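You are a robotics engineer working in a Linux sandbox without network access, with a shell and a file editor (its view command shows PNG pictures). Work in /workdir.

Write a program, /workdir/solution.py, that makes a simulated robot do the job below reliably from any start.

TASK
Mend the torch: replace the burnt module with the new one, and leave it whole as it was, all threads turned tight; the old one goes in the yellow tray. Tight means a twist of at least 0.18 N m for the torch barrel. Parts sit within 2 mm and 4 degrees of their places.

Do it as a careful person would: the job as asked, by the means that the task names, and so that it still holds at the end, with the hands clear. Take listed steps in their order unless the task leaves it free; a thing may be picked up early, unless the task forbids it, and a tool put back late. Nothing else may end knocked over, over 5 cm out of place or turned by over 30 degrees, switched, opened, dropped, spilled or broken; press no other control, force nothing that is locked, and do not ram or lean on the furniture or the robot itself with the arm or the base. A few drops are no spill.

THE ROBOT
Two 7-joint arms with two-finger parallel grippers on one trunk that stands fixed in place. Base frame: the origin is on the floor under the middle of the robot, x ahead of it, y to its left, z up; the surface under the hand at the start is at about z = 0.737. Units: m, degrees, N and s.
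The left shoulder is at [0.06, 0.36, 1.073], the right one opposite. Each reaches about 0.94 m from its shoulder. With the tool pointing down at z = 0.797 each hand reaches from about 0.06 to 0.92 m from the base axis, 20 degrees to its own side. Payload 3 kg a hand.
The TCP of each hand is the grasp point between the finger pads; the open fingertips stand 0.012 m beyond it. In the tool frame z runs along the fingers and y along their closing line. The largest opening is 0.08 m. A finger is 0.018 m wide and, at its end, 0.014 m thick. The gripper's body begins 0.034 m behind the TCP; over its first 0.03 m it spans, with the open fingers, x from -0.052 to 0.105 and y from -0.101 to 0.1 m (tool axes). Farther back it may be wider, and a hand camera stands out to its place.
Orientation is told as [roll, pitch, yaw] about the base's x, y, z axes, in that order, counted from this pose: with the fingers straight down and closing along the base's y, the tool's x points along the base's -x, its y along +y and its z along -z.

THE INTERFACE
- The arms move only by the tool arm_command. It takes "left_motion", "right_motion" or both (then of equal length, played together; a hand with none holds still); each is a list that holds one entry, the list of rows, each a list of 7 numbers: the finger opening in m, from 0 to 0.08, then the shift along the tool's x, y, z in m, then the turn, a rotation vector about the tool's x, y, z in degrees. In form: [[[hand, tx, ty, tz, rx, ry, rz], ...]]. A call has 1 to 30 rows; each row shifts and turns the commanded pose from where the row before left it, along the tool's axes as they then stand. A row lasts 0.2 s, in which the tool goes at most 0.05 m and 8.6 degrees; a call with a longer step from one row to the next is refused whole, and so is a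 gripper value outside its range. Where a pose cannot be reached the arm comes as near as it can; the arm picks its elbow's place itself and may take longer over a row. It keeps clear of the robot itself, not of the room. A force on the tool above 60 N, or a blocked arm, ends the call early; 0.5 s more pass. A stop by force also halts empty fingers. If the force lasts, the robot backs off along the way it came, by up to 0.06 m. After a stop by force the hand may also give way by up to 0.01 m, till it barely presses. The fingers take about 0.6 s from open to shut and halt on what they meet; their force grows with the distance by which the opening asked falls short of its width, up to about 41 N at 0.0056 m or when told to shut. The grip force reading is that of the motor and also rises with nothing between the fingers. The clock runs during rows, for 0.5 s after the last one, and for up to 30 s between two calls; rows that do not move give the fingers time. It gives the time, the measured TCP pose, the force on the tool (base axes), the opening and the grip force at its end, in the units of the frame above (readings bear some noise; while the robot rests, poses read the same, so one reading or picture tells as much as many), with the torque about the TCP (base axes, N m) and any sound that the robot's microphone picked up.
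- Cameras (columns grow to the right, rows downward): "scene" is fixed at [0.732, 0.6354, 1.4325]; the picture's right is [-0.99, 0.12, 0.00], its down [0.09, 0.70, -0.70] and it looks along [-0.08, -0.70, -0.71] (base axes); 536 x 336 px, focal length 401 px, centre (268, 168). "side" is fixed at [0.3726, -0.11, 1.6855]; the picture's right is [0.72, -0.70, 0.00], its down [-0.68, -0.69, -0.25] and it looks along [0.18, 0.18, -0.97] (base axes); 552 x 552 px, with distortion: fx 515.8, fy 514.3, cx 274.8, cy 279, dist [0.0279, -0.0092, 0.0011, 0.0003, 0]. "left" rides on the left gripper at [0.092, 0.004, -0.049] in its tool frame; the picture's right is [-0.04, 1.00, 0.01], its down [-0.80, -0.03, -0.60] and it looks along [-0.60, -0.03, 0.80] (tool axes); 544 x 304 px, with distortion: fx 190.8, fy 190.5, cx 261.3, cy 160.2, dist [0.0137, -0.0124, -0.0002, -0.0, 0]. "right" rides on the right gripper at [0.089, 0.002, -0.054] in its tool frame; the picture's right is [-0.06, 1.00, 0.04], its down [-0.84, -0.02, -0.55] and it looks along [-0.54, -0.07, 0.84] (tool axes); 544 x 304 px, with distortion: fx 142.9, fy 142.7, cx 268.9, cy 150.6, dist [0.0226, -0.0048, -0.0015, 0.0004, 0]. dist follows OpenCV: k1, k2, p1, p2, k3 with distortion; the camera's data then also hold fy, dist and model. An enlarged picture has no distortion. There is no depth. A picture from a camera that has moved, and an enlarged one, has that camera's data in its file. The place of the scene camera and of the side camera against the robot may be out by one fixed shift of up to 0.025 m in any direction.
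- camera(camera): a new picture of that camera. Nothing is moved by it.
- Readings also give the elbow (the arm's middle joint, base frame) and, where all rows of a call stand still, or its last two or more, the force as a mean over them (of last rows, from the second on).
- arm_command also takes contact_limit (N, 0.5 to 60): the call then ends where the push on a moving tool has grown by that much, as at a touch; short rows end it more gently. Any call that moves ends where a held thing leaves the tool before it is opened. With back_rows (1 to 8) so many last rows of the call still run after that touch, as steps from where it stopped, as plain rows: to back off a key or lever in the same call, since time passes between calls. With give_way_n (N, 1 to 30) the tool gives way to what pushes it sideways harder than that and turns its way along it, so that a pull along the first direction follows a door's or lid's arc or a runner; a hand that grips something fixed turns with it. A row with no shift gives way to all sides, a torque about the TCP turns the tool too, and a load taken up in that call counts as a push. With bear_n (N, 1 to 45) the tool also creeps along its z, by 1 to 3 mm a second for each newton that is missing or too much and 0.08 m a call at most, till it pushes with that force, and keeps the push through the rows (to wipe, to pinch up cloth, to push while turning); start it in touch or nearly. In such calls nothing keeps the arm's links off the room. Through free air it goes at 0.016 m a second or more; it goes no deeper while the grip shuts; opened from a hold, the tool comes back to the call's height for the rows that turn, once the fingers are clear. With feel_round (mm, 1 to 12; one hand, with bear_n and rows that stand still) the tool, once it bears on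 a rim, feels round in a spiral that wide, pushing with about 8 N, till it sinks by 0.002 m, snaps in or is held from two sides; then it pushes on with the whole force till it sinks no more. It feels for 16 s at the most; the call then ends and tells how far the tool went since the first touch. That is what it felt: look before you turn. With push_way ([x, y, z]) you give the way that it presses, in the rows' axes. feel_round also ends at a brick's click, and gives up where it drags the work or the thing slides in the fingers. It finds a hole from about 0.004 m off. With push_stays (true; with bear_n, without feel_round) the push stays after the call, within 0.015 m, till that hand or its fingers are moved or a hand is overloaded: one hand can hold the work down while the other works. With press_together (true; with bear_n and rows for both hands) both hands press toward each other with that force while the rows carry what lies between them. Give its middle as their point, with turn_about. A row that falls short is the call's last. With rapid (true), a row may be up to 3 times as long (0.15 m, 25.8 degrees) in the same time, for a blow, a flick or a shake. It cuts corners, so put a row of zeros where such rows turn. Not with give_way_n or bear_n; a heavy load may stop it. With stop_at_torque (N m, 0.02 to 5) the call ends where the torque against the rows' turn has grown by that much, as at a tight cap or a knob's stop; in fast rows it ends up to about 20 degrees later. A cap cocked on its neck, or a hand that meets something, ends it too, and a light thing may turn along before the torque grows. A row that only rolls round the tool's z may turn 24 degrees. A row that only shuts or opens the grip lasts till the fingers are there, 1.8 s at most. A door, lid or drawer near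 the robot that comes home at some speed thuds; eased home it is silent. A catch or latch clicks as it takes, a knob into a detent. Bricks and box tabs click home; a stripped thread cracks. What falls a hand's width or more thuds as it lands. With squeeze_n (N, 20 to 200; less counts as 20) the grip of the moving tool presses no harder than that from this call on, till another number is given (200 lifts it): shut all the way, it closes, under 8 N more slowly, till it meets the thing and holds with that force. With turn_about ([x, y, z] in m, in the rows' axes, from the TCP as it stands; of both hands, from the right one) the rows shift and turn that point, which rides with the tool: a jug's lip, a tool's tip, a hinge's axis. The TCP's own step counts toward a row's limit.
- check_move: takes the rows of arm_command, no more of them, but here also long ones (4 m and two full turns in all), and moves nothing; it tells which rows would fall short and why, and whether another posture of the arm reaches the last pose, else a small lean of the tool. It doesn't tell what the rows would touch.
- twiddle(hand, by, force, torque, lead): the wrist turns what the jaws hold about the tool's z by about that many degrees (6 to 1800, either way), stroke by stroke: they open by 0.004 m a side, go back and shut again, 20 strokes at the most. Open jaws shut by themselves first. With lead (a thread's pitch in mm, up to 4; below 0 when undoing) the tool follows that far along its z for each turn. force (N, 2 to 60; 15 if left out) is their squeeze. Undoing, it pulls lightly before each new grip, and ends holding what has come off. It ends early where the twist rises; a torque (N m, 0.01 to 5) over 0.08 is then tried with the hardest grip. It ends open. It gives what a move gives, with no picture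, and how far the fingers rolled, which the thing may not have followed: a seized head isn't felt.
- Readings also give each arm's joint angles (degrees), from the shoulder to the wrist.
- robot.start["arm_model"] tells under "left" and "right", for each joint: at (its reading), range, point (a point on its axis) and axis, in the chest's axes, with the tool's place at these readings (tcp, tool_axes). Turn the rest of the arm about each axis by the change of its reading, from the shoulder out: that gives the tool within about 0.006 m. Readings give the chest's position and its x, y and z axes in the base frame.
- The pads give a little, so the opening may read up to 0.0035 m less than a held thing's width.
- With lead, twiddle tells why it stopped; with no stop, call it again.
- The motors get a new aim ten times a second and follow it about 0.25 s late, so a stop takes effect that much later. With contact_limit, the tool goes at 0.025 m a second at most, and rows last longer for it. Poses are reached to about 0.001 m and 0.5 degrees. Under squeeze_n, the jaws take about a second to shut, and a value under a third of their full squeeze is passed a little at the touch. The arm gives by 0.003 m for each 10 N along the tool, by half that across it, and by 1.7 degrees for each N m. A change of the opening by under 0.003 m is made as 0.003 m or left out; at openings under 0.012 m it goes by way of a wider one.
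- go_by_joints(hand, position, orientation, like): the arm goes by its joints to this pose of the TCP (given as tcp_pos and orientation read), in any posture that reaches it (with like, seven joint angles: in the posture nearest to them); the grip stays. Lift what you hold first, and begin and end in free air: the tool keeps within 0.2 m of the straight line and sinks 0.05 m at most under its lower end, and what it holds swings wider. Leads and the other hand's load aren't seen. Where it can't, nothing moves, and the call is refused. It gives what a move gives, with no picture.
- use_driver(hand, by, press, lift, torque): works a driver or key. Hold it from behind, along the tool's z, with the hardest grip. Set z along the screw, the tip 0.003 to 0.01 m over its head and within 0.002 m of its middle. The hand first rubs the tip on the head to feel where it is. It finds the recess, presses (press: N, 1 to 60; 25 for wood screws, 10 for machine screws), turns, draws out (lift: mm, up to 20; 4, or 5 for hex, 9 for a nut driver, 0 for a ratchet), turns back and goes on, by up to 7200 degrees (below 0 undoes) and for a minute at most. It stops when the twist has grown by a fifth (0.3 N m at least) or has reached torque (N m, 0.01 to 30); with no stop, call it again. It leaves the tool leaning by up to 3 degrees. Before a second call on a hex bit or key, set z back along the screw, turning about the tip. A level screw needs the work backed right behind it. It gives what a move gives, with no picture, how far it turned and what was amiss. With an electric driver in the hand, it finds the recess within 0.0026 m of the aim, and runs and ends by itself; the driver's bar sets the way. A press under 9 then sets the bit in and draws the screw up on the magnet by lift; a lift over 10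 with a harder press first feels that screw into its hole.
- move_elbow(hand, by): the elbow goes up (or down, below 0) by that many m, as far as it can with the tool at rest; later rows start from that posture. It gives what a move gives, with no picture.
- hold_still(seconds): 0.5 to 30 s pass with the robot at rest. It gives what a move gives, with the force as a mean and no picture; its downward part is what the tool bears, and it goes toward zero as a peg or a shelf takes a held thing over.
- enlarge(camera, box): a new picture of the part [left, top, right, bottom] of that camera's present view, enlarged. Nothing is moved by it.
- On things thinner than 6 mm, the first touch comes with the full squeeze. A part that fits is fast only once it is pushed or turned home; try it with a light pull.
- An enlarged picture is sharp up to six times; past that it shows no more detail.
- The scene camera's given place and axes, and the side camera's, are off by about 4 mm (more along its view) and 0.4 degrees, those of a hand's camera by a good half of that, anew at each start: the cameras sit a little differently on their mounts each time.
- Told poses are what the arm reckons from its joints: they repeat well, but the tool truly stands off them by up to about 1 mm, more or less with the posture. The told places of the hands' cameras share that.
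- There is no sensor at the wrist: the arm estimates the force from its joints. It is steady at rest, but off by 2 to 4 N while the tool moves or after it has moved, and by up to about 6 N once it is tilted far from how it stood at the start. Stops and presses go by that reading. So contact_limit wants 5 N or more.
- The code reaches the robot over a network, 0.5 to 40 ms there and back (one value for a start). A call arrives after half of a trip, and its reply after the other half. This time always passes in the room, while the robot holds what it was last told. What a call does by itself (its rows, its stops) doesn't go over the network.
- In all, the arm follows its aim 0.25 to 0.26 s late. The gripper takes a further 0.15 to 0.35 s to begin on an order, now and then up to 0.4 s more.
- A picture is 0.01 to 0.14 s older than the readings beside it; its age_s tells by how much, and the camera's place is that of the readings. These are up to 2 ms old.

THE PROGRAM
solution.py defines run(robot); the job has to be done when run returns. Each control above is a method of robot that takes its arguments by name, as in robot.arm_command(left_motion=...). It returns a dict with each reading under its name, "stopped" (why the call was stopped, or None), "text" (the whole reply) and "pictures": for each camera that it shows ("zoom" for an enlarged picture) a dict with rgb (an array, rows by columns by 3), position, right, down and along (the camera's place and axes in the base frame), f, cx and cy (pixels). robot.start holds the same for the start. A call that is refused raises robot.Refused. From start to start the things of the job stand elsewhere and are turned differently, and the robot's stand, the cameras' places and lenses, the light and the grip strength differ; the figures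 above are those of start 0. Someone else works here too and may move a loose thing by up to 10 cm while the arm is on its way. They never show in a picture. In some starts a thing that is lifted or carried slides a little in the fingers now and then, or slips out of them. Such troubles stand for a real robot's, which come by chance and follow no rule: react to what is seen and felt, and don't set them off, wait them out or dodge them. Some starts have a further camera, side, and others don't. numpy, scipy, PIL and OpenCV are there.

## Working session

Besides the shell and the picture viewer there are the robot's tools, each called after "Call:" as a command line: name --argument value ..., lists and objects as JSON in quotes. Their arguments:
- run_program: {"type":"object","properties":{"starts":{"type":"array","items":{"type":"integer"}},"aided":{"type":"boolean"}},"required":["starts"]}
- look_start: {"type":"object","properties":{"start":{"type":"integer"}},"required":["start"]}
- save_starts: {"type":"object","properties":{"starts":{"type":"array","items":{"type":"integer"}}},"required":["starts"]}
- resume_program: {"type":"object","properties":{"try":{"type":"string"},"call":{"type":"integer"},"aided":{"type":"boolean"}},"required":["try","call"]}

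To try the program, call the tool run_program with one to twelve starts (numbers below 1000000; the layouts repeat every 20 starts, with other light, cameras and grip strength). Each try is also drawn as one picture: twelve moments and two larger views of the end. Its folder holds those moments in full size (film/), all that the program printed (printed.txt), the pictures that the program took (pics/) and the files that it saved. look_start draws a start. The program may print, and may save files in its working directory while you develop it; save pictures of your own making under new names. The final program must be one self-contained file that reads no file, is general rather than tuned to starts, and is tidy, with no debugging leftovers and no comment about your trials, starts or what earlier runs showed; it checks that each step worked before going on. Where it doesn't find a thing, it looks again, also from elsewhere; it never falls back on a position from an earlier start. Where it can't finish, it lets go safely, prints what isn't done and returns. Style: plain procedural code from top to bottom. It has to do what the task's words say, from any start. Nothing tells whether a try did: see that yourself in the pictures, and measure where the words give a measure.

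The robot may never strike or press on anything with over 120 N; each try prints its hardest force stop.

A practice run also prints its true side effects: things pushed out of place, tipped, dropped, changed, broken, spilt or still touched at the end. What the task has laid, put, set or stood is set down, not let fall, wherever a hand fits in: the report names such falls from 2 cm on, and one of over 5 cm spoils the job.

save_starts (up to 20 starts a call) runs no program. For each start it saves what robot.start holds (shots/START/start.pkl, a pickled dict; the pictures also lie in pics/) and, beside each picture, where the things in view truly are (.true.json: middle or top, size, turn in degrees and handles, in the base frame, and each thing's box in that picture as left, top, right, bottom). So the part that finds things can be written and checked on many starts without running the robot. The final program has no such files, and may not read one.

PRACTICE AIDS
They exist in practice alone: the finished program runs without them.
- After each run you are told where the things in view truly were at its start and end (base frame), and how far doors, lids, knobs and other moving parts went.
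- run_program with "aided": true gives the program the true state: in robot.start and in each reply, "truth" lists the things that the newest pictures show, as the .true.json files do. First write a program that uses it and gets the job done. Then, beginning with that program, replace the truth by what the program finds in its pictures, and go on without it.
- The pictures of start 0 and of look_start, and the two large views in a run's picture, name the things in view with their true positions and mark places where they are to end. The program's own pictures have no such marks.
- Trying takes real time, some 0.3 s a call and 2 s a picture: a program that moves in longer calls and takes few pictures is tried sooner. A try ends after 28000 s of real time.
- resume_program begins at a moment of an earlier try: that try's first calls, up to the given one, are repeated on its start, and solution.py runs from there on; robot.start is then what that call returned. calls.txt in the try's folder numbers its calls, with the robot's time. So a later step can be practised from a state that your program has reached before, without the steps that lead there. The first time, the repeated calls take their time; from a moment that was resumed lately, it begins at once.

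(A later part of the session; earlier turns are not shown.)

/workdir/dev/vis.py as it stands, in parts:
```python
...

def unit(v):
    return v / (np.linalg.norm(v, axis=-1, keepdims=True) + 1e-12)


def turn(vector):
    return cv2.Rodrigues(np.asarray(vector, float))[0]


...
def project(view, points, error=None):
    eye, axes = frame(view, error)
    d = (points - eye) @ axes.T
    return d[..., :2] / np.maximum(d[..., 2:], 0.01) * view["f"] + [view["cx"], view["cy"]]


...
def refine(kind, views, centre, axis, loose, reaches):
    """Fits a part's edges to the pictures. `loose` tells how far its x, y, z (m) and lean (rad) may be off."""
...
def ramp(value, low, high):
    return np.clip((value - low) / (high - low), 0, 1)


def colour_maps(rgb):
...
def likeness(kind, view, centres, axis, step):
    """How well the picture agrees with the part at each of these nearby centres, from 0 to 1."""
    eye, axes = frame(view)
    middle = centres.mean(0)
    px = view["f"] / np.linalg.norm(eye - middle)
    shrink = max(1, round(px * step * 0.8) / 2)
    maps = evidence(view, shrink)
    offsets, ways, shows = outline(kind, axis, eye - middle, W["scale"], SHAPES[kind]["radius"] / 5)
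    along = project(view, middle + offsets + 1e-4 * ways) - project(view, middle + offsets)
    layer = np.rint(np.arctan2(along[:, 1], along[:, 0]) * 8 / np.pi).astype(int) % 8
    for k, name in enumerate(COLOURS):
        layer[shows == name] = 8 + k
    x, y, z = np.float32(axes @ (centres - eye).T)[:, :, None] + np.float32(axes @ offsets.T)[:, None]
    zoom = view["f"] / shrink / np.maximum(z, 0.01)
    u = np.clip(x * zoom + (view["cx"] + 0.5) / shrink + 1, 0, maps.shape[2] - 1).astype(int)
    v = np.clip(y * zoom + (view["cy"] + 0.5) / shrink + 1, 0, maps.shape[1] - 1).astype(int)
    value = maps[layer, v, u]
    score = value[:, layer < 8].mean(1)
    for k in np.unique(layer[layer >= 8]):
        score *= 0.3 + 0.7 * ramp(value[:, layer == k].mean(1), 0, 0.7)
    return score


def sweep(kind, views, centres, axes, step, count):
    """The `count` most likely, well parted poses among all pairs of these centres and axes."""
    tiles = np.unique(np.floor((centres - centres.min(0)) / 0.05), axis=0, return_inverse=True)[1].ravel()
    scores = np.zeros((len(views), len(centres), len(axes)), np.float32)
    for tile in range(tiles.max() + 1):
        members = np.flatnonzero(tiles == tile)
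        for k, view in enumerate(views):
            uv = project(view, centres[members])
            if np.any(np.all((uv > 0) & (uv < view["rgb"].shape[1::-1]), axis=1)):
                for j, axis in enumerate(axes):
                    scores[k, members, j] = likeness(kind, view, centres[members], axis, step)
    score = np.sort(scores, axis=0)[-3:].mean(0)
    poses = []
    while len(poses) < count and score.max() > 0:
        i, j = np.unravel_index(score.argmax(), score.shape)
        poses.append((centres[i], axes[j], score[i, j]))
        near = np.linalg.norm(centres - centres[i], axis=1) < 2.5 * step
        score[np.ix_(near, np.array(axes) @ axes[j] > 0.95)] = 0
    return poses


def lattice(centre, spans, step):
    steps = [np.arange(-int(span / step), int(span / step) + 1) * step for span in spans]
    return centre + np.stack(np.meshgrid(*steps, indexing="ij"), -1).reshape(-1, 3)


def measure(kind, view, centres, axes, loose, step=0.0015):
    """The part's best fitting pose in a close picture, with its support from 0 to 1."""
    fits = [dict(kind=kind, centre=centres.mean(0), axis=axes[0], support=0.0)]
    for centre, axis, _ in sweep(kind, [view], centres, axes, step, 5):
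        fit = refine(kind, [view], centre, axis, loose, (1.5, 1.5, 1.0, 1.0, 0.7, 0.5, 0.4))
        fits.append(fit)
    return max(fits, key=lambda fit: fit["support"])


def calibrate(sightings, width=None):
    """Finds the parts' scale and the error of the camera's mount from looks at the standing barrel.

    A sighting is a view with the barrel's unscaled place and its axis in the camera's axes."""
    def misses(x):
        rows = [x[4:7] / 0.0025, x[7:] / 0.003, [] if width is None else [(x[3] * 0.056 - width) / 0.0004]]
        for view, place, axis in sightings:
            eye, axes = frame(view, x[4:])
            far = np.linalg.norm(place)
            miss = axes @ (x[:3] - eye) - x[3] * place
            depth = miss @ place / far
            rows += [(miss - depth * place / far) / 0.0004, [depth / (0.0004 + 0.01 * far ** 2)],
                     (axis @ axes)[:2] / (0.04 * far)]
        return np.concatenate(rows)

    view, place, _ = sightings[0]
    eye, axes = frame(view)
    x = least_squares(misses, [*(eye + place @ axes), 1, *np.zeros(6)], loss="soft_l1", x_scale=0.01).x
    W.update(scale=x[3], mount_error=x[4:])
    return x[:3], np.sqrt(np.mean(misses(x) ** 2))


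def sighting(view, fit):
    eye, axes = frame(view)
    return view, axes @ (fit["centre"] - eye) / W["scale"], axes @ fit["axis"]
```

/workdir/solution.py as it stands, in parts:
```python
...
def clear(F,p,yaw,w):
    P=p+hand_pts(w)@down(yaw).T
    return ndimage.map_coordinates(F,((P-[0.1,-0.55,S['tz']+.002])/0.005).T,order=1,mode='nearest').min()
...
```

View /workdir/dev/m.png

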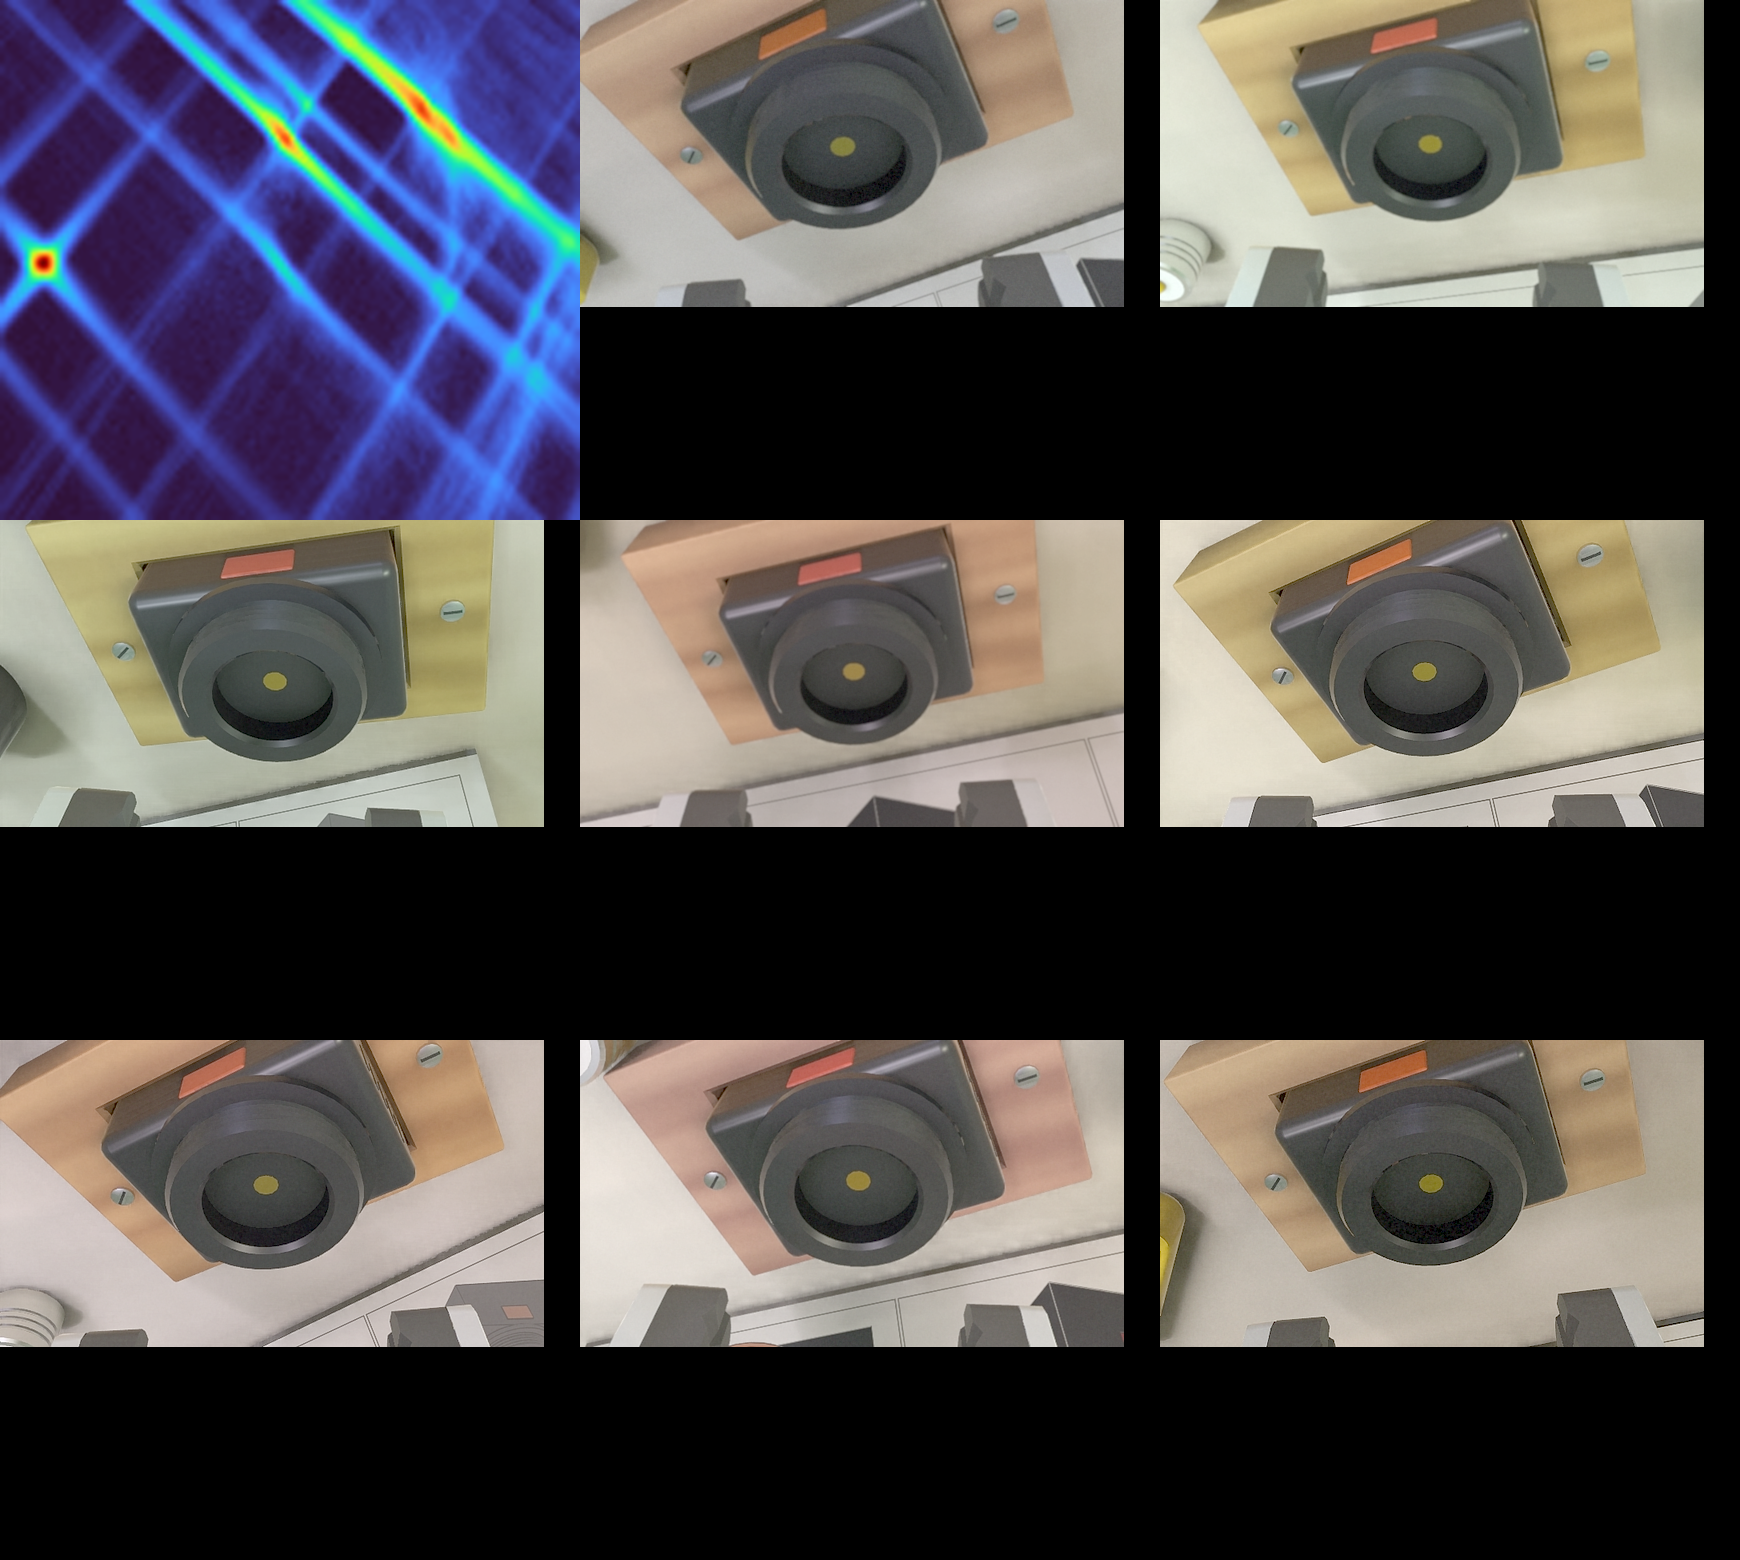

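```bash
cd /workdir/dev && python3 - <<'EOF'
v=open('vis.py').read()
head='''"""Mends the torch with the left arm, guided by the camera on that hand.

Lengths are in m and angles in degrees unless stated. A pose is [x, y, z, roll, pitch, yaw].
A step that goes wrong raises RuntimeError; run() then looks round and goes on from what it finds.
"""
import cv2
import numpy as np
from scipy import ndimage
from scipy.optimize import least_squares
from scipy.spatial.transform import Rotation

UP = np.array([0.0, 0.0, 1.0])
RISE = np.array([0.0, 0.0, 1.0, 0.0, 0.0, 0.0])
ROUGH_TABLE = 0.737
WORK_YAW = -20
PITCH_RANGE = (-20, 50)
TWIST = 0.35
SURE = 0.5

CELL = 0.005
CORNER = np.array([0.1, -0.5])
GRID = CORNER + CELL * np.stack(np.meshgrid(np.arange(170), np.arange(220), indexing="ij"), -1)
LEVELS = CELL * np.arange(56)

# The parts are solids of revolution, given in mm from their middles, before scaling.
# "home" is the middle's height over the seat's floor, "hold" that of the TCP over the middle.
# A ring is (radius, height, where it shows, what it shows): it shows on the side "s", from
# the top "t" or from the foot "f", as an edge or as a colour.
# A wall is (radius, lower height, upper height), a dome (radius, height).
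SHAPES = {
    "barrel": dict(radius=28.0, foot=-30.7, top=30.7, home=28.6, hold=15, walls=[(28.0, -29, 29)], rings=[
        (28.0, -30.7, "sf", "edge"), (24.0, -30.7, "f", "edge"), (28.0, 21.3, "s", "edge"),
        (28.0, 29.65, "s", "edge"), (27.0, 30.7, "st", "edge"), (17.95, 30.7, "t", "edge"),
        (28.0, -20, "s", "dark"), (28.0, 5, "s", "dark"), (26.0, -30.7, "f", "dark"),
        (28.0, 25, "s", "copper"), (22.5, 30.7, "t", "copper")]),
    "lens": dict(radius=21.0, foot=-9.3, top=9.0, home=51.0, hold=8, walls=[(21.1, -2, 2)], rings=[
        (21.0, -3.8, "sf", "edge"), (21.1, 3.8, "st", "edge"), (21.0, 0, "s", "green")]),
    "optics": dict(radius=21.0, foot=-14.2, top=26.0, home=33.0, hold=2, walls=[(21.1, -13, 20)], rings=[
        (21.0, -14.2, "sf", "edge"), (21.0, 14.2, "s", "edge"), (21.1, 21.8, "st", "edge"),
        (21.0, -7, "s", "grey"), (21.0, 7, "s", "grey"), (21.0, 18, "s", "green")]),
    "reflector": dict(radius=21.0, foot=-14.2, top=14.2, home=33.0, hold=5, walls=[(21.1, -13, 13)], rings=[
        (21.0, -14.2, "sf", "edge"), (21.0, 14.2, "st", "edge"), (18.0, 14.2, "t", "edge"),
        (21.0, -7, "s", "grey"), (21.0, 7, "s", "grey")]),
    "new module": dict(radius=14.5, foot=-14.1, top=14.0, home=14.1, hold=9, walls=[(14.6, -12, 8)], rings=[
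        (14.5, -13.2, "sf", "edge"), (14.55, 8.8, "s", "edge"), (13.5, 9.85, "st", "edge"),
        (11.55, 10.0, "t", "edge"), (8.0, 10.0, "t", "pale"), (1.2, 12.0, "t", "yellow")], dome=(4.1, 9.7)),
    "burnt module": dict(radius=14.5, foot=-14.1, top=14.0, home=14.1, hold=9, walls=[(14.6, -12, 8)], rings=[
        (14.5, -13.2, "sf", "edge"), (14.55, 8.8, "st", "edge"), (14.5, -8, "s", "dark"),
        (14.5, 3, "s", "dark"), (9.0, 9.9, "t", "dark"), (9.0, -14.1, "f", "dark")]),
    "seat": dict(radius=23.0, foot=0.0, top=8.2, home=0.0, walls=[], rings=[
        (3.0, 0.75, "t", "edge"), (15.25, 6.75, "t", "edge"), (22.3, 8.2, "t", "edge"),
        (1.0, 0.75, "t", "yellow"), (19.0, 8.2, "t", "dark")]),
}
COLOURS = ["dark", "copper", "green", "grey", "pale", "yellow"]

# What is known of the robot and the room, and the last seen pose of each part that is not held.
# "optics" stands for the reflector with the lens sitting on it.
W = {}
PARTS = {}


# ---------------------------------------------------------------- fitting parts to pictures

'''
body=v[v.index('def unit('):]
body=body.replace('''    """How well the picture agrees with the part at each of these nearby centres, from 0 to 1."""''','''    """How well the picture's edges and its colours agree with the part at these nearby centres, from 0 to 1."""''')
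body=body.replace('''    score = value[:, layer < 8].mean(1)
    for k in np.unique(layer[layer >= 8]):
        score *= 0.3 + 0.7 * ramp(value[:, layer == k].mean(1), 0, 0.7)
    return score
''','''    colours = np.ones(len(centres))
    for k in np.unique(layer[layer >= 8]):
        colours *= 0.3 + 0.7 * ramp(value[:, layer == k].mean(1), 0, 0.6)
    return value[:, layer < 8].mean(1), colours
''')
body=body.replace("scores[k, members, j] = likeness(kind, view, centres[members], axis, step)","scores[k, members, j] = np.multiply(*likeness(kind, view, centres[members], axis, step))")
i=body.index('def measure('); j=body.index('def calibrate(')
body=body[:i]+'''def measure(kind, views, centres, axes, loose, step=0.0015):
    """The part's best fitting pose in close pictures, with its support from 0 to 1."""
    fits = [dict(kind=kind, centre=centres.mean(0), axis=axes[0], support=0.0)]
    for centre, axis, _ in sweep(kind, views, centres, axes, step, 5):
        fit = refine(kind, views, centre, axis, loose, (1.5, 1.5, 1.0, 1.0, 0.7, 0.5, 0.4))
        fit["support"] *= np.mean([likeness(kind, view, fit["centre"][None], fit["axis"], 0.001)[1] for view in views])
        fits.append(fit)
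    return max(fits, key=lambda fit: fit["support"])


'''+body[j:]
body=body.replace("def calibrate(sightings, width=None):","def calibrate(sightings):").replace("[] if width is None else [(x[3] * 0.056 - width) / 0.0004]]","[(x[3] - 1) / 0.06]]").replace("    return x[:3], np.sqrt(np.mean(misses(x) ** 2))","    return x[:3]")
rest='''

def size(kind, what):
    return SHAPES[kind][what] * W["scale"] / 1000


def extent(part, way):
    """How far the part reaches from its middle along this way."""
    kind, along = part["kind"], np.clip(part["axis"] @ way, -1, 1)
    return size(kind, "radius") * np.sqrt(1 - along ** 2) + max(size(kind, "top") * along, size(kind, "foot") * along)


def at_home(kind):
    return dict(kind=kind, centre=W["seat"] + size(kind, "home") * UP, axis=UP)


# ---------------------------------------------------------------- mapping the table

def apart(points, place):
    """The level distance between points and a place."""
    return np.linalg.norm(points[..., :2] - place[:2], axis=-1)


def sample(view, image, height):
    """The image's values over the grid, on a level plane this high above the table."""
    points = np.dstack([GRID, np.full(GRID.shape[:2], W["table"] + height)])
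    return cv2.remap(np.float32(image), np.float32(project(view, points)), None, cv2.INTER_NEAREST, borderValue=np.nan)


def bare_table(view):
    """The pixels that are smooth and of the table's colour."""
    tone = np.log(cv2.GaussianBlur(np.float32(view["rgb"]), (0, 0), 0.8) + 10)
    light = tone.mean(2)
    detail = np.abs(light - cv2.GaussianBlur(light, (0, 0), 2.0))
    traits = [light, tone[..., 0] - tone[..., 1], tone[..., 2] - tone[..., 1], detail]
    around = np.all(np.abs(GRID - W["seat"][:2] + [0.05, 0]) < [0.1, 0.25], axis=2)
    usual = [np.nanmedian(sample(view, trait, 0)[around]) for trait in traits]
    bare = ((np.abs(traits[0] - usual[0] + 0.15) < 0.45) & (np.abs(traits[1] - usual[1]) < 0.1)
            & (np.abs(traits[2] - usual[2] + 0.03) < 0.15) & (detail < 0.008 + 3.5 * usual[3]))
    labels, _ = ndimage.label(~bare, np.ones((3, 3)))
    return cv2.erode(np.uint8(bare | (np.bincount(labels.ravel())[labels] < 8)), np.ones((5, 5), np.uint8))


def carve(views):
    """How high things may stand on each cell: space is free where a view sees bare table through it."""
    masks = [bare_table(view) for view in views]
    seen = np.array([sample(view, mask, 0) for view, mask in zip(views, masks)])
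    labels, _ = ndimage.label(np.sum(seen == 1, axis=0) > 0.5 * np.sum(seen == 0, axis=0))
    W["bare"] = labels == 1 + np.bincount(labels.ravel(), minlength=2)[1:].argmax()
    for view, mask in zip(views, masks):
        corners = np.float32([[0, 0], [0, 1], [1, 0], [1, 1]]) * 0.05 + W["seat"][:2]
        uv = project(view, np.c_[corners, np.full(4, W["table"])])
        warp = cv2.getPerspectiveTransform(np.float32((corners - CORNER)[:, ::-1] / CELL), np.float32(uv))
        mask &= cv2.warpPerspective(cv2.dilate(np.uint8(W["bare"]), None), warp, mask.shape[::-1])
    taken = ~W["bare"]
    overhang = ndimage.maximum_filter(taken, 7)
    heights = np.zeros(GRID.shape[:2])
    for level in LEVELS:
        seen = np.array([sample(view, mask, level) for view, mask in zip(views, masks)])
        taken = ~np.any(seen == 1, axis=0) & (taken | (overhang & (np.sum(seen == 0, axis=0) >= 4)))
        heights[taken] = level + CELL
    top = cv2.fillConvexPoly(np.zeros(heights.shape), cv2.convexHull(cv2.findNonZero(np.uint8(W["bare"]))), 1)
    heights[(top.cumsum(0) == 0) & top.any(0)] = 0
    return heights


def beyond_rim(offsets, yaw):
    """How far points at these offsets from the tray's middle lie outside its rim."""
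    turned = offsets @ turn(np.radians(yaw) * UP)[:2, :2]
    return np.max(np.abs(turned) - [0.04, 0.055], axis=-1)


def find_tray(views):
    """The middle and the yaw of the best yellow oblong, or None. The torch's block may be yellow too."""
    seen = np.array([sample(view, 2 * colour_maps(view["rgb"])["yellow"] - 1, 0.012) for view in views])
    yellow = np.nansum(seen, axis=0) / np.maximum(np.isfinite(seen).sum(0), 1) * (apart(GRID, W["seat"]) > 0.072)
    fits = []
    for yaw in range(-120, 60, 6):
        beyond = beyond_rim(GRID[:41, :41] - GRID[20, 20], yaw)
        inside, outside = ramp(beyond, 0, -0.008), ramp(beyond, 0, 0.008) * (beyond < 0.02)
        score = cv2.filter2D(yellow, -1, (inside / inside.sum() - outside / outside.sum()) / 2)
        fits.append((score.max(), yaw, score.argmax()))
    score, yaw, cell = max(fits)
    return dict(centre=GRID.reshape(-1, 2)[cell], yaw=yaw, support=score) if score > 0.45 else None


def ground(skip=None):
    """The heights over the table of all that stands on it."""
    beyond = beyond_rim(GRID - W["tray"]["centre"], W["tray"]["yaw"])
    layers = [W["heights"], 0.055 * (apart(GRID, W["seat"]) < 0.04), 0.024 * (np.abs(beyond) < 0.004)]
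    for kind, part in PARTS.items():
        if kind != skip:
            radius = max(size(kind, "radius"), extent(part, unit(part["axis"] * [1, 1, 0])))
            layers.append((part["centre"][2] + extent(part, UP) - W["table"]) * (apart(GRID, part["centre"]) < radius))
    return np.max(layers, axis=0)


def look_up(table, points):
    """The values of a map, of the grid or of the space above it, at these points."""
    cells = (points - [*CORNER, W["table"]])[..., :table.ndim] / CELL
    return ndimage.map_coordinates(table, np.moveaxis(cells, -1, 0), order=1, mode="nearest")


# ---------------------------------------------------------------- moving

def tool_axes(poses):
    return Rotation.from_euler("xyz", poses[..., 3:], degrees=True).as_matrix() * [-1, 1, -1]


def pose(hand="left"):
    roll, pitch, yaw = W["reading"][hand + "_orientation"]
    return np.array([*W["reading"][hand + "_tcp_pos"], roll, pitch, (yaw + 230) % 360 - 230])


def rows_through(goals, step, swing=8, hand="left"):
    rows, here = [], pose(hand)
    for goal in goals:
        count = 1 + int(max(np.linalg.norm((goal - here)[:3]) / step, np.linalg.norm((goal - here)[3:]) / swing))
        axes = tool_axes(np.linspace(here, goal, count + 1))
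        for before, after in zip(axes, axes[1:]):
            turning = np.degrees(Rotation.from_matrix(before.T @ after).as_rotvec())
            rows.append([W["opening"], *((goal - here)[:3] @ before / count), *turning])
        here = np.array(goal)
    return np.array(rows).tolist()


def command(rows, hand="left", **options):
    """Runs rows, and tells whether they ended at a touch that was asked for."""
    W["reading"] = W["robot"].arm_command(**{hand + "_motion": [rows]}, **options)
    stop = W["reading"]["stopped"]
    if stop and "as much as was asked" not in stop and "it sank" not in stop:
        raise RuntimeError(stop)
    return bool(stop)


def move(goals, step=0.03, hand="left", **options):
    """Goes straight from pose to pose, and tells whether a touch ended that."""
    rows = rows_through(goals, step, hand=hand)
    if any(command(rows[k:k + 30], hand, **options) for k in range(0, len(rows), 30)):
        return True
    if np.linalg.norm((pose(hand) - goals[-1])[:3]) > 0.01:
        raise RuntimeError("the arm fell short of its goal")
    return False


def settle(goal):
    for _ in range(3):
        if np.linalg.norm((pose() - goal) / [0.0004, 0.0004, 0.001, 1, 1, 3]) > 1:
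            move([goal], 0.003)


def grip(opening, **options):
    W["opening"] = float(min(opening, 0.08))
    command([[W["opening"], 0, 0, 0, 0, 0, 0]], **options)


def reachable(goal):
    return "every row is in reach" in W["robot"].check_move(left_motion=[rows_through([goal], 0.2, 60)])["text"]


def hand_points(poses, opening):
    """Points on the undersides of the fingers, the gripper's body and its camera: poses by pieces by points."""
    pieces = [(-0.009, 0.009, opening / 2, opening / 2 + 0.014, 0.012),
              (-0.01, 0.01, opening / 2, opening / 2 + 0.027, -0.015), (-0.025, 0.025, 0, 0.103, -0.034),
              (0.07, 0.115, 0, 0.02, -0.04), (-0.056, -0.028, 0, 0.03, -0.044)]
    points = [[(x, side * y, z) for x in np.linspace(x0, x1, 3) for y in np.linspace(y0, y1, 6) for side in (-1, 1)]
              for x0, x1, y0, y1, z in pieces]
    if W["held"]:
        depth = W["held"]["centre"][2] + extent(W["held"], UP)
        radius = size(W["held"]["kind"], "radius")
        points.append([(radius * np.cos(a), radius * np.sin(a), depth) for a in np.radians(range(0, 360, 10))])
    return poses[:, None, None, :3] + np.einsum("nij,gpj->ngpi", tool_axes(poses), points)


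def best_pose(poses, merits, kind):
    """The pose in reach that best joins its merit with room for the hand, opened for this part."""
    taken = LEVELS + CELL / 2 < ground(kind)[..., None]
    room = CELL * (ndimage.distance_transform_edt(~taken) - ndimage.distance_transform_edt(taken))
    gaps = look_up(room, hand_points(poses, 2 * size(kind, "radius") + 0.02)).min(2)
    for k in np.argsort(np.sum(np.maximum(1 - gaps / 0.03, 0) ** 2, axis=1) - merits)[:60]:
        if reachable(poses[k]) and reachable(poses[k] + 0.1 * RISE):
            return poses[k]
    raise RuntimeError(f"no pose for the {kind} is in reach")


def travel(goal):
    """Goes over all that stands in the way, and ends as low over the goal as is clear."""
    here = pose()
    path = np.linspace(here, goal, 2 + int(max(apart(here, goal) / 0.02, np.abs(goal - here)[3:].max() / 7)))
    tops = W["table"] + np.maximum(ndimage.maximum_filter(ground(), 5), 0.01 if W["held"] else 0.07)
    points = hand_points(path, max(W["opening"], W["reading"]["left_grip_width"]))
    least = path[:, 2] + np.max(look_up(tops, points) + 0.015 - points[..., 2], axis=(1, 2))
    least[[0, -1]] = np.maximum(least, path[:, 2])[[0, -1]]
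    arch = np.minimum(np.maximum.accumulate(least), np.maximum.accumulate(least[::-1])[::-1])
    path[:, 2] = ndimage.maximum_filter1d(arch, 3) if W["held"] else arch.max()
    if path[0, 2] > here[2] + 0.002:
        move(path[:1], 0.008 if W["held"] else 0.03)
    move([*path[1:], path[-1] + (least[-1] - path[-1, 2]) * RISE])


# ---------------------------------------------------------------- looking

def picture(target=None, radius=0.05):
    """An undistorted picture of the space round a target or, with none, of all ahead of the fingers."""
    camera, here = W["camera"], pose()
    if target is None:
        middle, half = [camera["cx"], camera["cy"] - 0.2 * camera["f"]], 0.5 * camera["f"]
    else:
        local = (target - here[:3]) @ tool_axes(here)
        middle, half = project(camera, local), radius * camera["f"] / np.linalg.norm(local - camera["position"])
    whole = np.array(camera["rgb"].shape[1::-1])
    half = whole * np.clip(half / whole[1], 1 / 12, 1 / 2)
    middle = np.clip(middle, half, whole - half)
    box = [int(round(edge)) for edge in (*(middle - half), *(middle + half))]
    return dict(W["robot"].enlarge(camera="left", box=box)["pictures"]["zoom"])


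def overlook(x, y, height, pitch, yaw):
    """Takes the hand high over this place, or as near to it as the arm goes."""
    goal = np.array([x, y, W["table"] + height, 0, pitch, yaw])
    for _ in range(12):
        if reachable(goal):
            move([goal], 0.045)
            return
        goal[:2] += 0.03 * unit(np.array([0.45, 0.25]) - goal[:2])


def glance(part):
    """Finds a part again from where the hand is, if it is still near its place."""
    view = picture(part["centre"], size(part["kind"], "radius") + 0.03)
    centres = lattice(part["centre"], [0.012, 0.012, 0], 0.0015)
    fit = measure(part["kind"], [view], centres, [part["axis"]], [0.01, 0.01, 0.0005, 0.02])
    if fit["support"] < 0.6 * SURE:
        raise RuntimeError(f"the {part['kind']} is not where it was")
    return fit


def examine(part):
    """Finds a part's pose near the given one from three sides."""
    kind, views = part["kind"], []
    for yaw in (-120, -35, 50)[::1 if pose()[5] < -35 else -1]:
        overhead = np.array([*part["centre"], 0, 0, yaw]) + 0.07 * RISE
        while apart(overhead, W["shoulder"]) > 0.75:
            overhead[:2] += 0.01 * unit(W["shoulder"][:2] - overhead[:2])
        travel(overhead)
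        views.append(picture(part["centre"], size(kind, "radius") + 0.03))
    loose = [0.01, 0.01, 0.01, 0.002 if kind == "seat" else 0.2]
    fit = measure(kind, views, lattice(part["centre"], [0.016, 0.016, 0.01], 0.002), [part["axis"]], loose, 0.002)
    if fit["support"] < 1.2 * SURE and kind != "seat":
        heights = np.linspace(1, -1, 120)
        around = np.sqrt(1 - heights ** 2) * np.exp(2.4j * np.arange(120))
        centres = lattice(part["centre"], [0.019, 0.019, 0.016], 0.003)
        other = measure(kind, views, centres, np.c_[around.real, around.imag, heights], loose, 0.003)
        fit = other if other["support"] > fit["support"] + 0.03 else fit
    return fit


def find_torch():
    """Searches the table for the standing barrel, and gives its middle and a sighting of it."""
    views = []
    for stands in ([(0.66, 0.24), (0.5, 0.12), (0.5, -0.1), (0.62, 0.0)], [(0.4, -0.25), (0.35, 0.05), (0.45, 0.4)]):
        for x, y in stands:
            overlook(x, y, 0.34, 20, -5)
            views.append(picture())
        centres = lattice(np.array([0.55, 0.05, W["table"] + 0.075]), [0.3, 0.45, 0.022], 0.005)
        for centre, _, _ in sweep("barrel", views, centres, [UP], 0.005, 3):
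            overlook(centre[0] - 0.06, centre[1], 0.3, 0, 0)
            view = picture(centre, 0.06)
            fit = measure("barrel", [view], lattice(centre, [0.016] * 3, 0.002), [UP], [0.03, 0.03, 0.03, 0.02], 0.002)
            if fit["support"] > SURE:
                return centre, sighting(view, fit)
    raise RuntimeError("the torch was not found")


def gauge_torch():
    """Looks at the barrel from far and near, which gives the scale, the camera's error and the heights."""
    centre, first = find_torch()
    sightings = [first]
    for dx, dy, dz, pitch, yaw in ((-0.06, -0.1, 0.22, 0, 45), (0, 0.12, 0.22, 0, -80), (0, 0, 0.1, 25, -20),
                                   (0, 0, 0.07, 0, 50), (0, 0, 0.07, 0, -30), (0, 0, 0.07, 0, -110)):
        overlook(centre[0] + dx, centre[1] + dy, centre[2] + dz - W["table"], pitch, yaw)
        view = picture(centre + 0.005 * UP, 0.052)
        fit = measure("barrel", [view], lattice(centre, [0.012] * 3, 0.002), [UP], [0.03, 0.03, 0.03, 0.02], 0.002)
        if fit["support"] > SURE:
            sightings.append(sighting(view, fit))
            centre = calibrate(sightings)
    if len(sightings) < 5:
        raise RuntimeError("the torch could not be measured")
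    W["seat"] = centre - (size("barrel", "home") + 0.0005) * UP
    W["table"] = W["seat"][2] - 0.006 - 0.039 * W["scale"]
    PARTS.update({kind: at_home(kind) for kind in ("barrel", "optics", "burnt module")})


def likely_poses(kind, views):
    """Yields poses that the views suggest for a part: standing ones first, then fallen, then perched."""
    step = 0.004 if kind == "barrel" else 0.0025
    places = lattice(np.array([*W["seat"][:2], W["table"]]) - [0.05, 0.07, 0], [0.22, 0.42, 0], step)
    places = places[look_up(np.float32(W["bare"]), places) < 0.5]
    for other in PARTS.values():
        places = places[apart(places, other["centre"]) > size(other["kind"], "radius")]
    on_axis = lattice(at_home(kind)["centre"] + 0.015 * UP, [0.005, 0.005, 0.02], step)
    lying = [turn(a * UP)[0] for a in np.radians(range(0, 360, 24))]
    perched = lattice(W["seat"] + 0.02 * UP, [0.065, 0.075, 0.045], 0.004)
    for centres, axes in ((np.vstack([places - size(kind, "foot") * UP, on_axis]), [UP]),
                          (places + size(kind, "radius") * UP, [*lying, -UP]), (perched, [UP, *lying, -UP])):
        for centre, axis, score in sweep(kind, views, centres, axes, step, 4):
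            if score > 0.2:
                yield dict(kind=kind, centre=centre, axis=axis)


def locate(kind, views):
    """Examines the likely poses of a part till it is found, and tells whether it was."""
    fits = []
    for guess in likely_poses(kind, views):
        if all(np.linalg.norm(guess["centre"] - fit["guess"]) > 0.015 for fit in fits):
            fits.append(dict(examine(guess), guess=guess["centre"]))
            if fits[-1]["support"] > SURE:
                PARTS[kind] = fits[-1]
                return True
    return False


def on_axis(part):
    return apart(part["centre"], W["seat"]) < 0.008 and part["axis"][2] > 0.98


def look_round():
    """Maps the table and finds the tray and every part that is not covered by another."""
    move([np.maximum(pose(), [-9, -9, W["table"] + 0.31, -999, -999, -999])])
    views = []
    for dx, dy, pitch, yaw in ((0.03, 0.02, 5, -130), (0.03, 0.24, 5, -115), (-0.14, 0.26, 10, -70),
                               (-0.16, 0.08, 15, -5), (-0.12, -0.06, 5, -90), (-0.16, -0.2, 15, -10),
                               (-0.1, -0.32, 10, 40), (0.04, -0.16, 20, 50), (0.04, 0.04, 15, 55)):
        overlook(W["seat"][0] + dx, W["seat"][1] + dy, 0.31, pitch, yaw)
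        views.append(picture())
    W["tray"] = find_tray(views)
    if not W["tray"]:
        raise RuntimeError("the tray was not found")
    heights, from_torch = carve(views), apart(GRID, W["seat"])
    heights[beyond_rim(GRID - W["tray"]["centre"], W["tray"]["yaw"]) < 0.02] = 0
    W["heights"] = np.where(from_torch < 0.14, np.minimum(heights, np.maximum(0.022, 1.5 * from_torch - 0.1)), heights)
    before = dict(PARTS)
    PARTS.clear()
    for kind in ("barrel", "optics", "lens", "reflector", "new module", "burnt module"):
        if kind in before and on_axis(before[kind]) and any(on_axis(part) for part in PARTS.values()):
            PARTS[kind] = before[kind]
        elif not (kind in ("lens", "reflector") and "optics" in PARTS) and not locate(kind, views) and kind != "optics":
            PARTS.update({name: part for name, part in before.items() if name not in PARTS and on_axis(part)})
            raise RuntimeError(f"the {kind} was not found")
    for kind, part in PARTS.items():
        W["heights"][(apart(GRID, part["centre"]) < size(kind, "radius") + 0.025) & (from_torch > 0.075)] = 0


# ---------------------------------------------------------------- handling parts

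def lean(axis):
    """The pitch at which the hand holds upright a part that has this axis in the tool's axes."""
    return np.degrees(np.arctan2(axis[..., 0], -axis[..., 2]))


def grip_pose(part):
    """The pose in which to take a part: across its axis, and so that it can be set down as upright as may be."""
    kind, axis = part["kind"], part["axis"]
    if abs(axis[2]) > 0.985:
        yaws = np.arange(-150, 56, 10)
    else:
        yaws = np.degrees(np.arctan2(axis[1], axis[0])) % 180 + np.array([-180, 0])
    poses = np.array([[*part["centre"], 0, pitch, yaw] for yaw in yaws[yaws < 90]
                      for pitch in ([0] if axis[2] > 0.985 else [-20, 0, 25, 50])])
    axes = tool_axes(poses)
    hold = np.minimum(SHAPES[kind]["hold"] / 1000, 0.004 + 0.012 * (axes[:, :, 2] @ axis) ** 8)
    poses[:, :3] -= hold[:, None] * axes[:, :, 2]
    poses[:, 2] = np.maximum(poses[:, 2], W["table"] + 0.0155)
    leans = lean(axis @ axes)
    merits = -np.abs(leans - np.clip(leans, *PITCH_RANGE)) / 40 - np.abs(poses[:, 4]) / 100
    return best_pose(poses, merits - np.abs(poses[:, 5] - WORK_YAW) / 1000, kind)


def reach_for(kind, goal):
    """Brings the open fingers round a part, checking from above and from close by that it is still there."""
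    W["opening"] = min(0.08, 2 * size(kind, "radius") + 0.022)
    offset = goal - [*PARTS[kind]["centre"], 0, 0, 0]
    travel(goal)
    for above in (True, False):
        PARTS[kind] = glance(PARTS[kind])
        goal = offset + [*PARTS[kind]["centre"], 0, 0, 0]
        if above:
            move([goal + (pose()[2] - goal[2]) * RISE, goal], 0.005, contact_limit=8)
        if np.linalg.norm((pose() - goal)[:3] / [0.012, 0.012, 0.004]) > 1:
            raise RuntimeError(f"the fingers did not get round the {kind}")
    settle(goal)
    return goal


def in_tool(part):
    here = pose()
    return dict(part, centre=(part["centre"] - here[:3]) @ tool_axes(here), axis=part["axis"] @ tool_axes(here))


def carried(where):
    """The held part's pose with the hand at this pose."""
    axes, held = tool_axes(where), W["held"]
    return dict(held, centre=where[:3] + axes @ held["centre"], axis=axes @ held["axis"])


def shut_on(kind):
    grip(0, squeeze_n=200 if kind == "barrel" else 25)
    if abs(W["reading"]["left_grip_width"] + 0.001 - 2 * size(kind, "radius")) > 0.003:
        raise RuntimeError(f"the fingers did not shut on the {kind}")


def check_hold():
    """Measures how the held part sits in the fingers, since it may have slid."""
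    part, axes = carried(pose()), tool_axes(pose())
    kind = part["kind"]
    centres = part["centre"] + lattice(np.zeros(3), [0.01, 0, 0.012], 0.0015) @ axes.T
    leans = [turn(a * axes[:, 1]) @ part["axis"] for a in np.radians(range(-24, 25, 8))]
    view = picture(part["centre"], size(kind, "radius") + 0.025)
    fit = measure(kind, [view], centres, leans, [0.005, 0.005, 0.005, 0.1])
    if fit["support"] < 0.6 * SURE or W["reading"]["left_grip_width"] < 2 * size(kind, "radius") - 0.004:
        raise RuntimeError(f"the {kind} has slipped")
    W["held"] = in_tool(fit)


def pick(kind):
    reach_for(kind, grip_pose(PARTS[kind]))
    shut_on(kind)
    W["held"] = in_tool(PARTS.pop(kind))
    move([pose() + 0.02 * RISE], 0.004)
    check_hold()


def holding_pose(place, yaw, pitches=PITCH_RANGE):
    """The hand's pose at which the held part rests on this place, as upright as may be."""
    goal = np.array([0, 0, 0, 0, np.clip(lean(W["held"]["axis"]), *pitches), yaw])
    part = carried(goal)
    goal[:3] = place + extent(part, -UP) * UP - part["centre"]
    return goal


def lower(place, yaw, pitches=PITCH_RANGE):
    """Carries the held part over a place and lowers it till it bears. Gives by how much it stands too high."""
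    travel(holding_pose(place, yaw, pitches))
    check_hold()
    goal = holding_pose(place, yaw, pitches)
    settle(goal + (pose()[2] - goal[2]) * RISE)
    if not move([pose() - (pose()[2] - goal[2] + 0.008) * RISE], 0.002, contact_limit=6):
        raise RuntimeError(f"the {W['held']['kind']} met nothing to stand on")
    return pose()[2] - goal[2]


def release():
    """Opens the fingers and draws them back. Gives the pose in which the part was left."""
    part, W["held"] = W["held"] and carried(pose()), None
    grip(W["reading"]["left_grip_width"] + 0.014)
    move([pose() - [*(0.035 * tool_axes(pose())[:, 2]), 0, 0, 0]], 0.01)
    return part


def leave():
    """Lets go of the held part and finds how it stands."""
    part = release()
    PARTS[part["kind"]] = part
    fit = examine(part)
    if fit["support"] < 0.8 * SURE:
        raise RuntimeError(f"the {part['kind']} did not stay where it was put")
    PARTS[part["kind"]] = fit


def free_spot():
    """A bare place near the torch, well off other things, and a yaw at which to set the held part there."""
    kind = W["held"]["kind"]
    places = lattice(np.array([*W["seat"][:2], W["table"]]), [0.19, 0.29, 0], 0.02)
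    room = look_up(CELL * ndimage.distance_transform_edt(W["bare"] & (ground() == 0)), places)
    places, room = places[room > size(kind, "radius") + 0.012], room[room > size(kind, "radius") + 0.012]
    if not len(places):
        raise RuntimeError(f"there is no room for the {kind}")
    merits = 15 * np.minimum(room, 0.07) - 2 * apart(places, W["seat"]) - apart(places, pose())
    for other in (W["tray"], *PARTS.values()):
        merits += 8 * np.minimum(apart(places, other["centre"]), 0.13) * (apart(other["centre"], W["seat"]) > 0.03)
    yaws = np.arange(-140, 41, 20)
    offsets = np.array([holding_pose(np.zeros(3), yaw) for yaw in yaws])
    poses = (np.pad(places, ((0, 0), (0, 3)))[:, None] + offsets).reshape(-1, 6)
    turning = np.abs(yaws + 100) / 50 if offsets[0, 4] > 25 else np.abs(yaws - WORK_YAW) / 1000
    goal = best_pose(poses, (merits[:, None] - turning).ravel(), kind)
    return np.array([*carried(goal)["centre"][:2], W["table"]]), goal[5]


def set_aside():
    place, yaw = free_spot()
    if lower(place, yaw) > 0.008:
        W["bare"] &= apart(GRID, place) > 0.04
        raise RuntimeError("something lies on the place that was free")
    leave()


def stand_up(kind, least=0.92):
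    """Sets a fallen part down again and again, each time more upright."""
    for _ in range(5):
        if PARTS[kind]["axis"][2] > least:
            return
        pick(kind)
        set_aside()
    raise RuntimeError(f"the {kind} could not be stood up")


def let_go():
    """After a mishap, sets down whatever is still held and takes the hand clear."""
    try:
        if W["held"] and W["reading"]["left_grip_width"] > 0.01:
            travel(holding_pose(*free_spot()))
            move([pose() - (pose()[2] - W["table"] - 0.01) * RISE], 0.003, contact_limit=6)
    except RuntimeError as trouble:
        print("While setting down:", trouble)
    release()


# ---------------------------------------------------------------- the job

def case_follows():
    """Lifts the gripped barrel a little, and tells whether the front of the case rose with it."""
    lift = 0.008
    front = lattice(W["seat"] + np.array([-0.028, 0, -0.016]) * W["scale"], [0, 0.015, 0.008], 0.0007)

    def tint(view, points):
        colours = cv2.remap(np.float32(view["rgb"]), np.float32(project(view, points)[None]), None, cv2.INTER_LINEAR)[0]
        redness = colours[:, 0] - colours[:, 1]
        return unit(redness - redness.mean())

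    before, start = tint(picture(front.mean(0), 0.03), front), pose()
    move([start + lift * RISE], 0.002)
    view = picture(front.mean(0), 0.03)
    return before @ tint(view, front + (pose() - start)[:3]) > max(0.5, before @ tint(view, front))


def unscrew():
    """Turns the barrel until it lifts off without the case, and ends holding it."""
    grip_height = (SHAPES["barrel"]["hold"] + 3) / 1000
    goal = reach_for("barrel", np.array([*PARTS["barrel"]["centre"], 0, 0, WORK_YAW]) + grip_height * RISE)
    opening = min(0.08, 2 * size("barrel", "radius") + 0.012)
    for strokes in (9 if W["screwed"] else 0, 5, 5, 5):
        for _ in range(strokes):
            move([[*goal[:5], -100]])
            shut_on("barrel")
            command([[0, 0, 0, 0, 0, 0, -15]] * 10)
            grip(opening)
        move([goal])
        shut_on("barrel")
        W["screwed"] = False
        held = in_tool(dict(PARTS["barrel"], centre=PARTS["barrel"]["centre"] + 0.003 * UP))
        if not case_follows():
            W["held"] = held
            del PARTS["barrel"]
            return check_hold()
        move([goal], 0.002, contact_limit=10)
        grip(opening)
    raise RuntimeError("the barrel does not come off")


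def in_tray(part):
    beyond = beyond_rim(part["centre"][:2] - W["tray"]["centre"], W["tray"]["yaw"])
    return beyond < -0.01 and part["centre"][2] < W["table"] + 0.025


def discard():
    """Sets the held burnt module in the tray, which may have been moved since it was seen."""
    for height in (0.03, 0.03, 0.15, 0.03, 0.03):
        place, yaw = np.array([*W["tray"]["centre"], W["table"] + 0.004]), W["tray"]["yaw"]
        skews = np.array([-20, 0, 20] * 2)
        yaws = yaw + skews + np.repeat([0, -180 if yaw > -30 else 180], 3)
        poses = np.array([holding_pose(place, option, (0, 0)) for option in yaws])
        goal = best_pose(poses, -np.abs(skews) / 200 - np.abs(yaws + 45) ** 2 / 40000, "burnt module")
        travel(goal + height * RISE)
        tray = find_tray([picture(place, 0.2)])
        W["tray"] = tray or W["tray"]
        if tray and apart(tray["centre"], place) < 0.012:
            if lower(place, goal[5], (0, 0)) > 0.008:
                break
            leave()
            if in_tray(PARTS["burnt module"]):
                return
            break
    raise RuntimeError("the burnt module did not get into the tray")


def seated(kind):
    miss = PARTS[kind]["centre"] - at_home(kind)["centre"]
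    return np.linalg.norm(miss[:2]) < 0.0035 and abs(miss[2]) < 0.002 and PARTS[kind]["axis"][2] > np.cos(np.radians(4))


def insert(kind, below):
    """Lowers the held part to its place over the one below; the barrel only as far as its thread."""
    place = np.array([*below["centre"][:2], at_home(kind)["centre"][2] + size(kind, "foot")])
    for nudge in ((0, 0, 0), (0.0012, 0, 0), (-0.0012, 0, 0), (0, 0.0012, 0), (0, -0.0012, 0)):
        high = lower(place + nudge, WORK_YAW)
        if kind == "new module" and 0.003 < high < 0.012:
            high -= pose()[2]
            command([[0] * 7] * 3, bear_n=8, feel_round=4)
            high += pose()[2]
        if high < (0.012 if kind == "barrel" else 0.002):
            return
    raise RuntimeError(f"the {kind} does not go into its place")


def tighten():
    """Screws the barrel down until the twist is met twice over, the second time at once."""
    W.update(held=None, screwed=True)
    PARTS["barrel"] = at_home("barrel")
    for _ in range(5):
        reply = W["reading"] = W["robot"].twiddle(hand="left", by=1500, force=25, lead=2, torque=TWIST)
        W["opening"] = min(0.08, reply["left_grip_width"])
        move([[*pose()[:2], at_home("barrel")["centre"][2] + 0.018, 0, 0, WORK_YAW]])
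        if "rose to the torque" in (reply["stopped"] or "") and abs(reply["fingers rolled"]) < 20:
            release()
            PARTS["barrel"] = examine(PARTS["barrel"])
            if seated("barrel"):
                return
            break
    raise RuntimeError("the barrel did not screw down tight")


def mend():
    """Does whatever is still to do, as the parts now lie."""
    inner = ["new module", *(["optics"] if "optics" in PARTS else ["reflector", "lens"])]
    done = 0
    while done < len(inner) and seated(inner[done]):
        done += 1
    for kind in SHAPES:
        if kind in PARTS and kind not in inner[:done] + ["burnt module"]:
            if apart(PARTS[kind]["centre"], W["seat"]) < size(kind, "radius") + 0.032:
                if kind == "barrel" and on_axis(PARTS[kind]):
                    unscrew()
                else:
                    pick(kind)
                set_aside()
    if not in_tray(PARTS["burnt module"]):
        stand_up("burnt module", -0.5)
        pick("burnt module")
        discard()
    if not done:
        seat = examine(at_home("seat"))
        if seat["support"] < 0.6 * SURE:
            raise RuntimeError("the seat is not clear")
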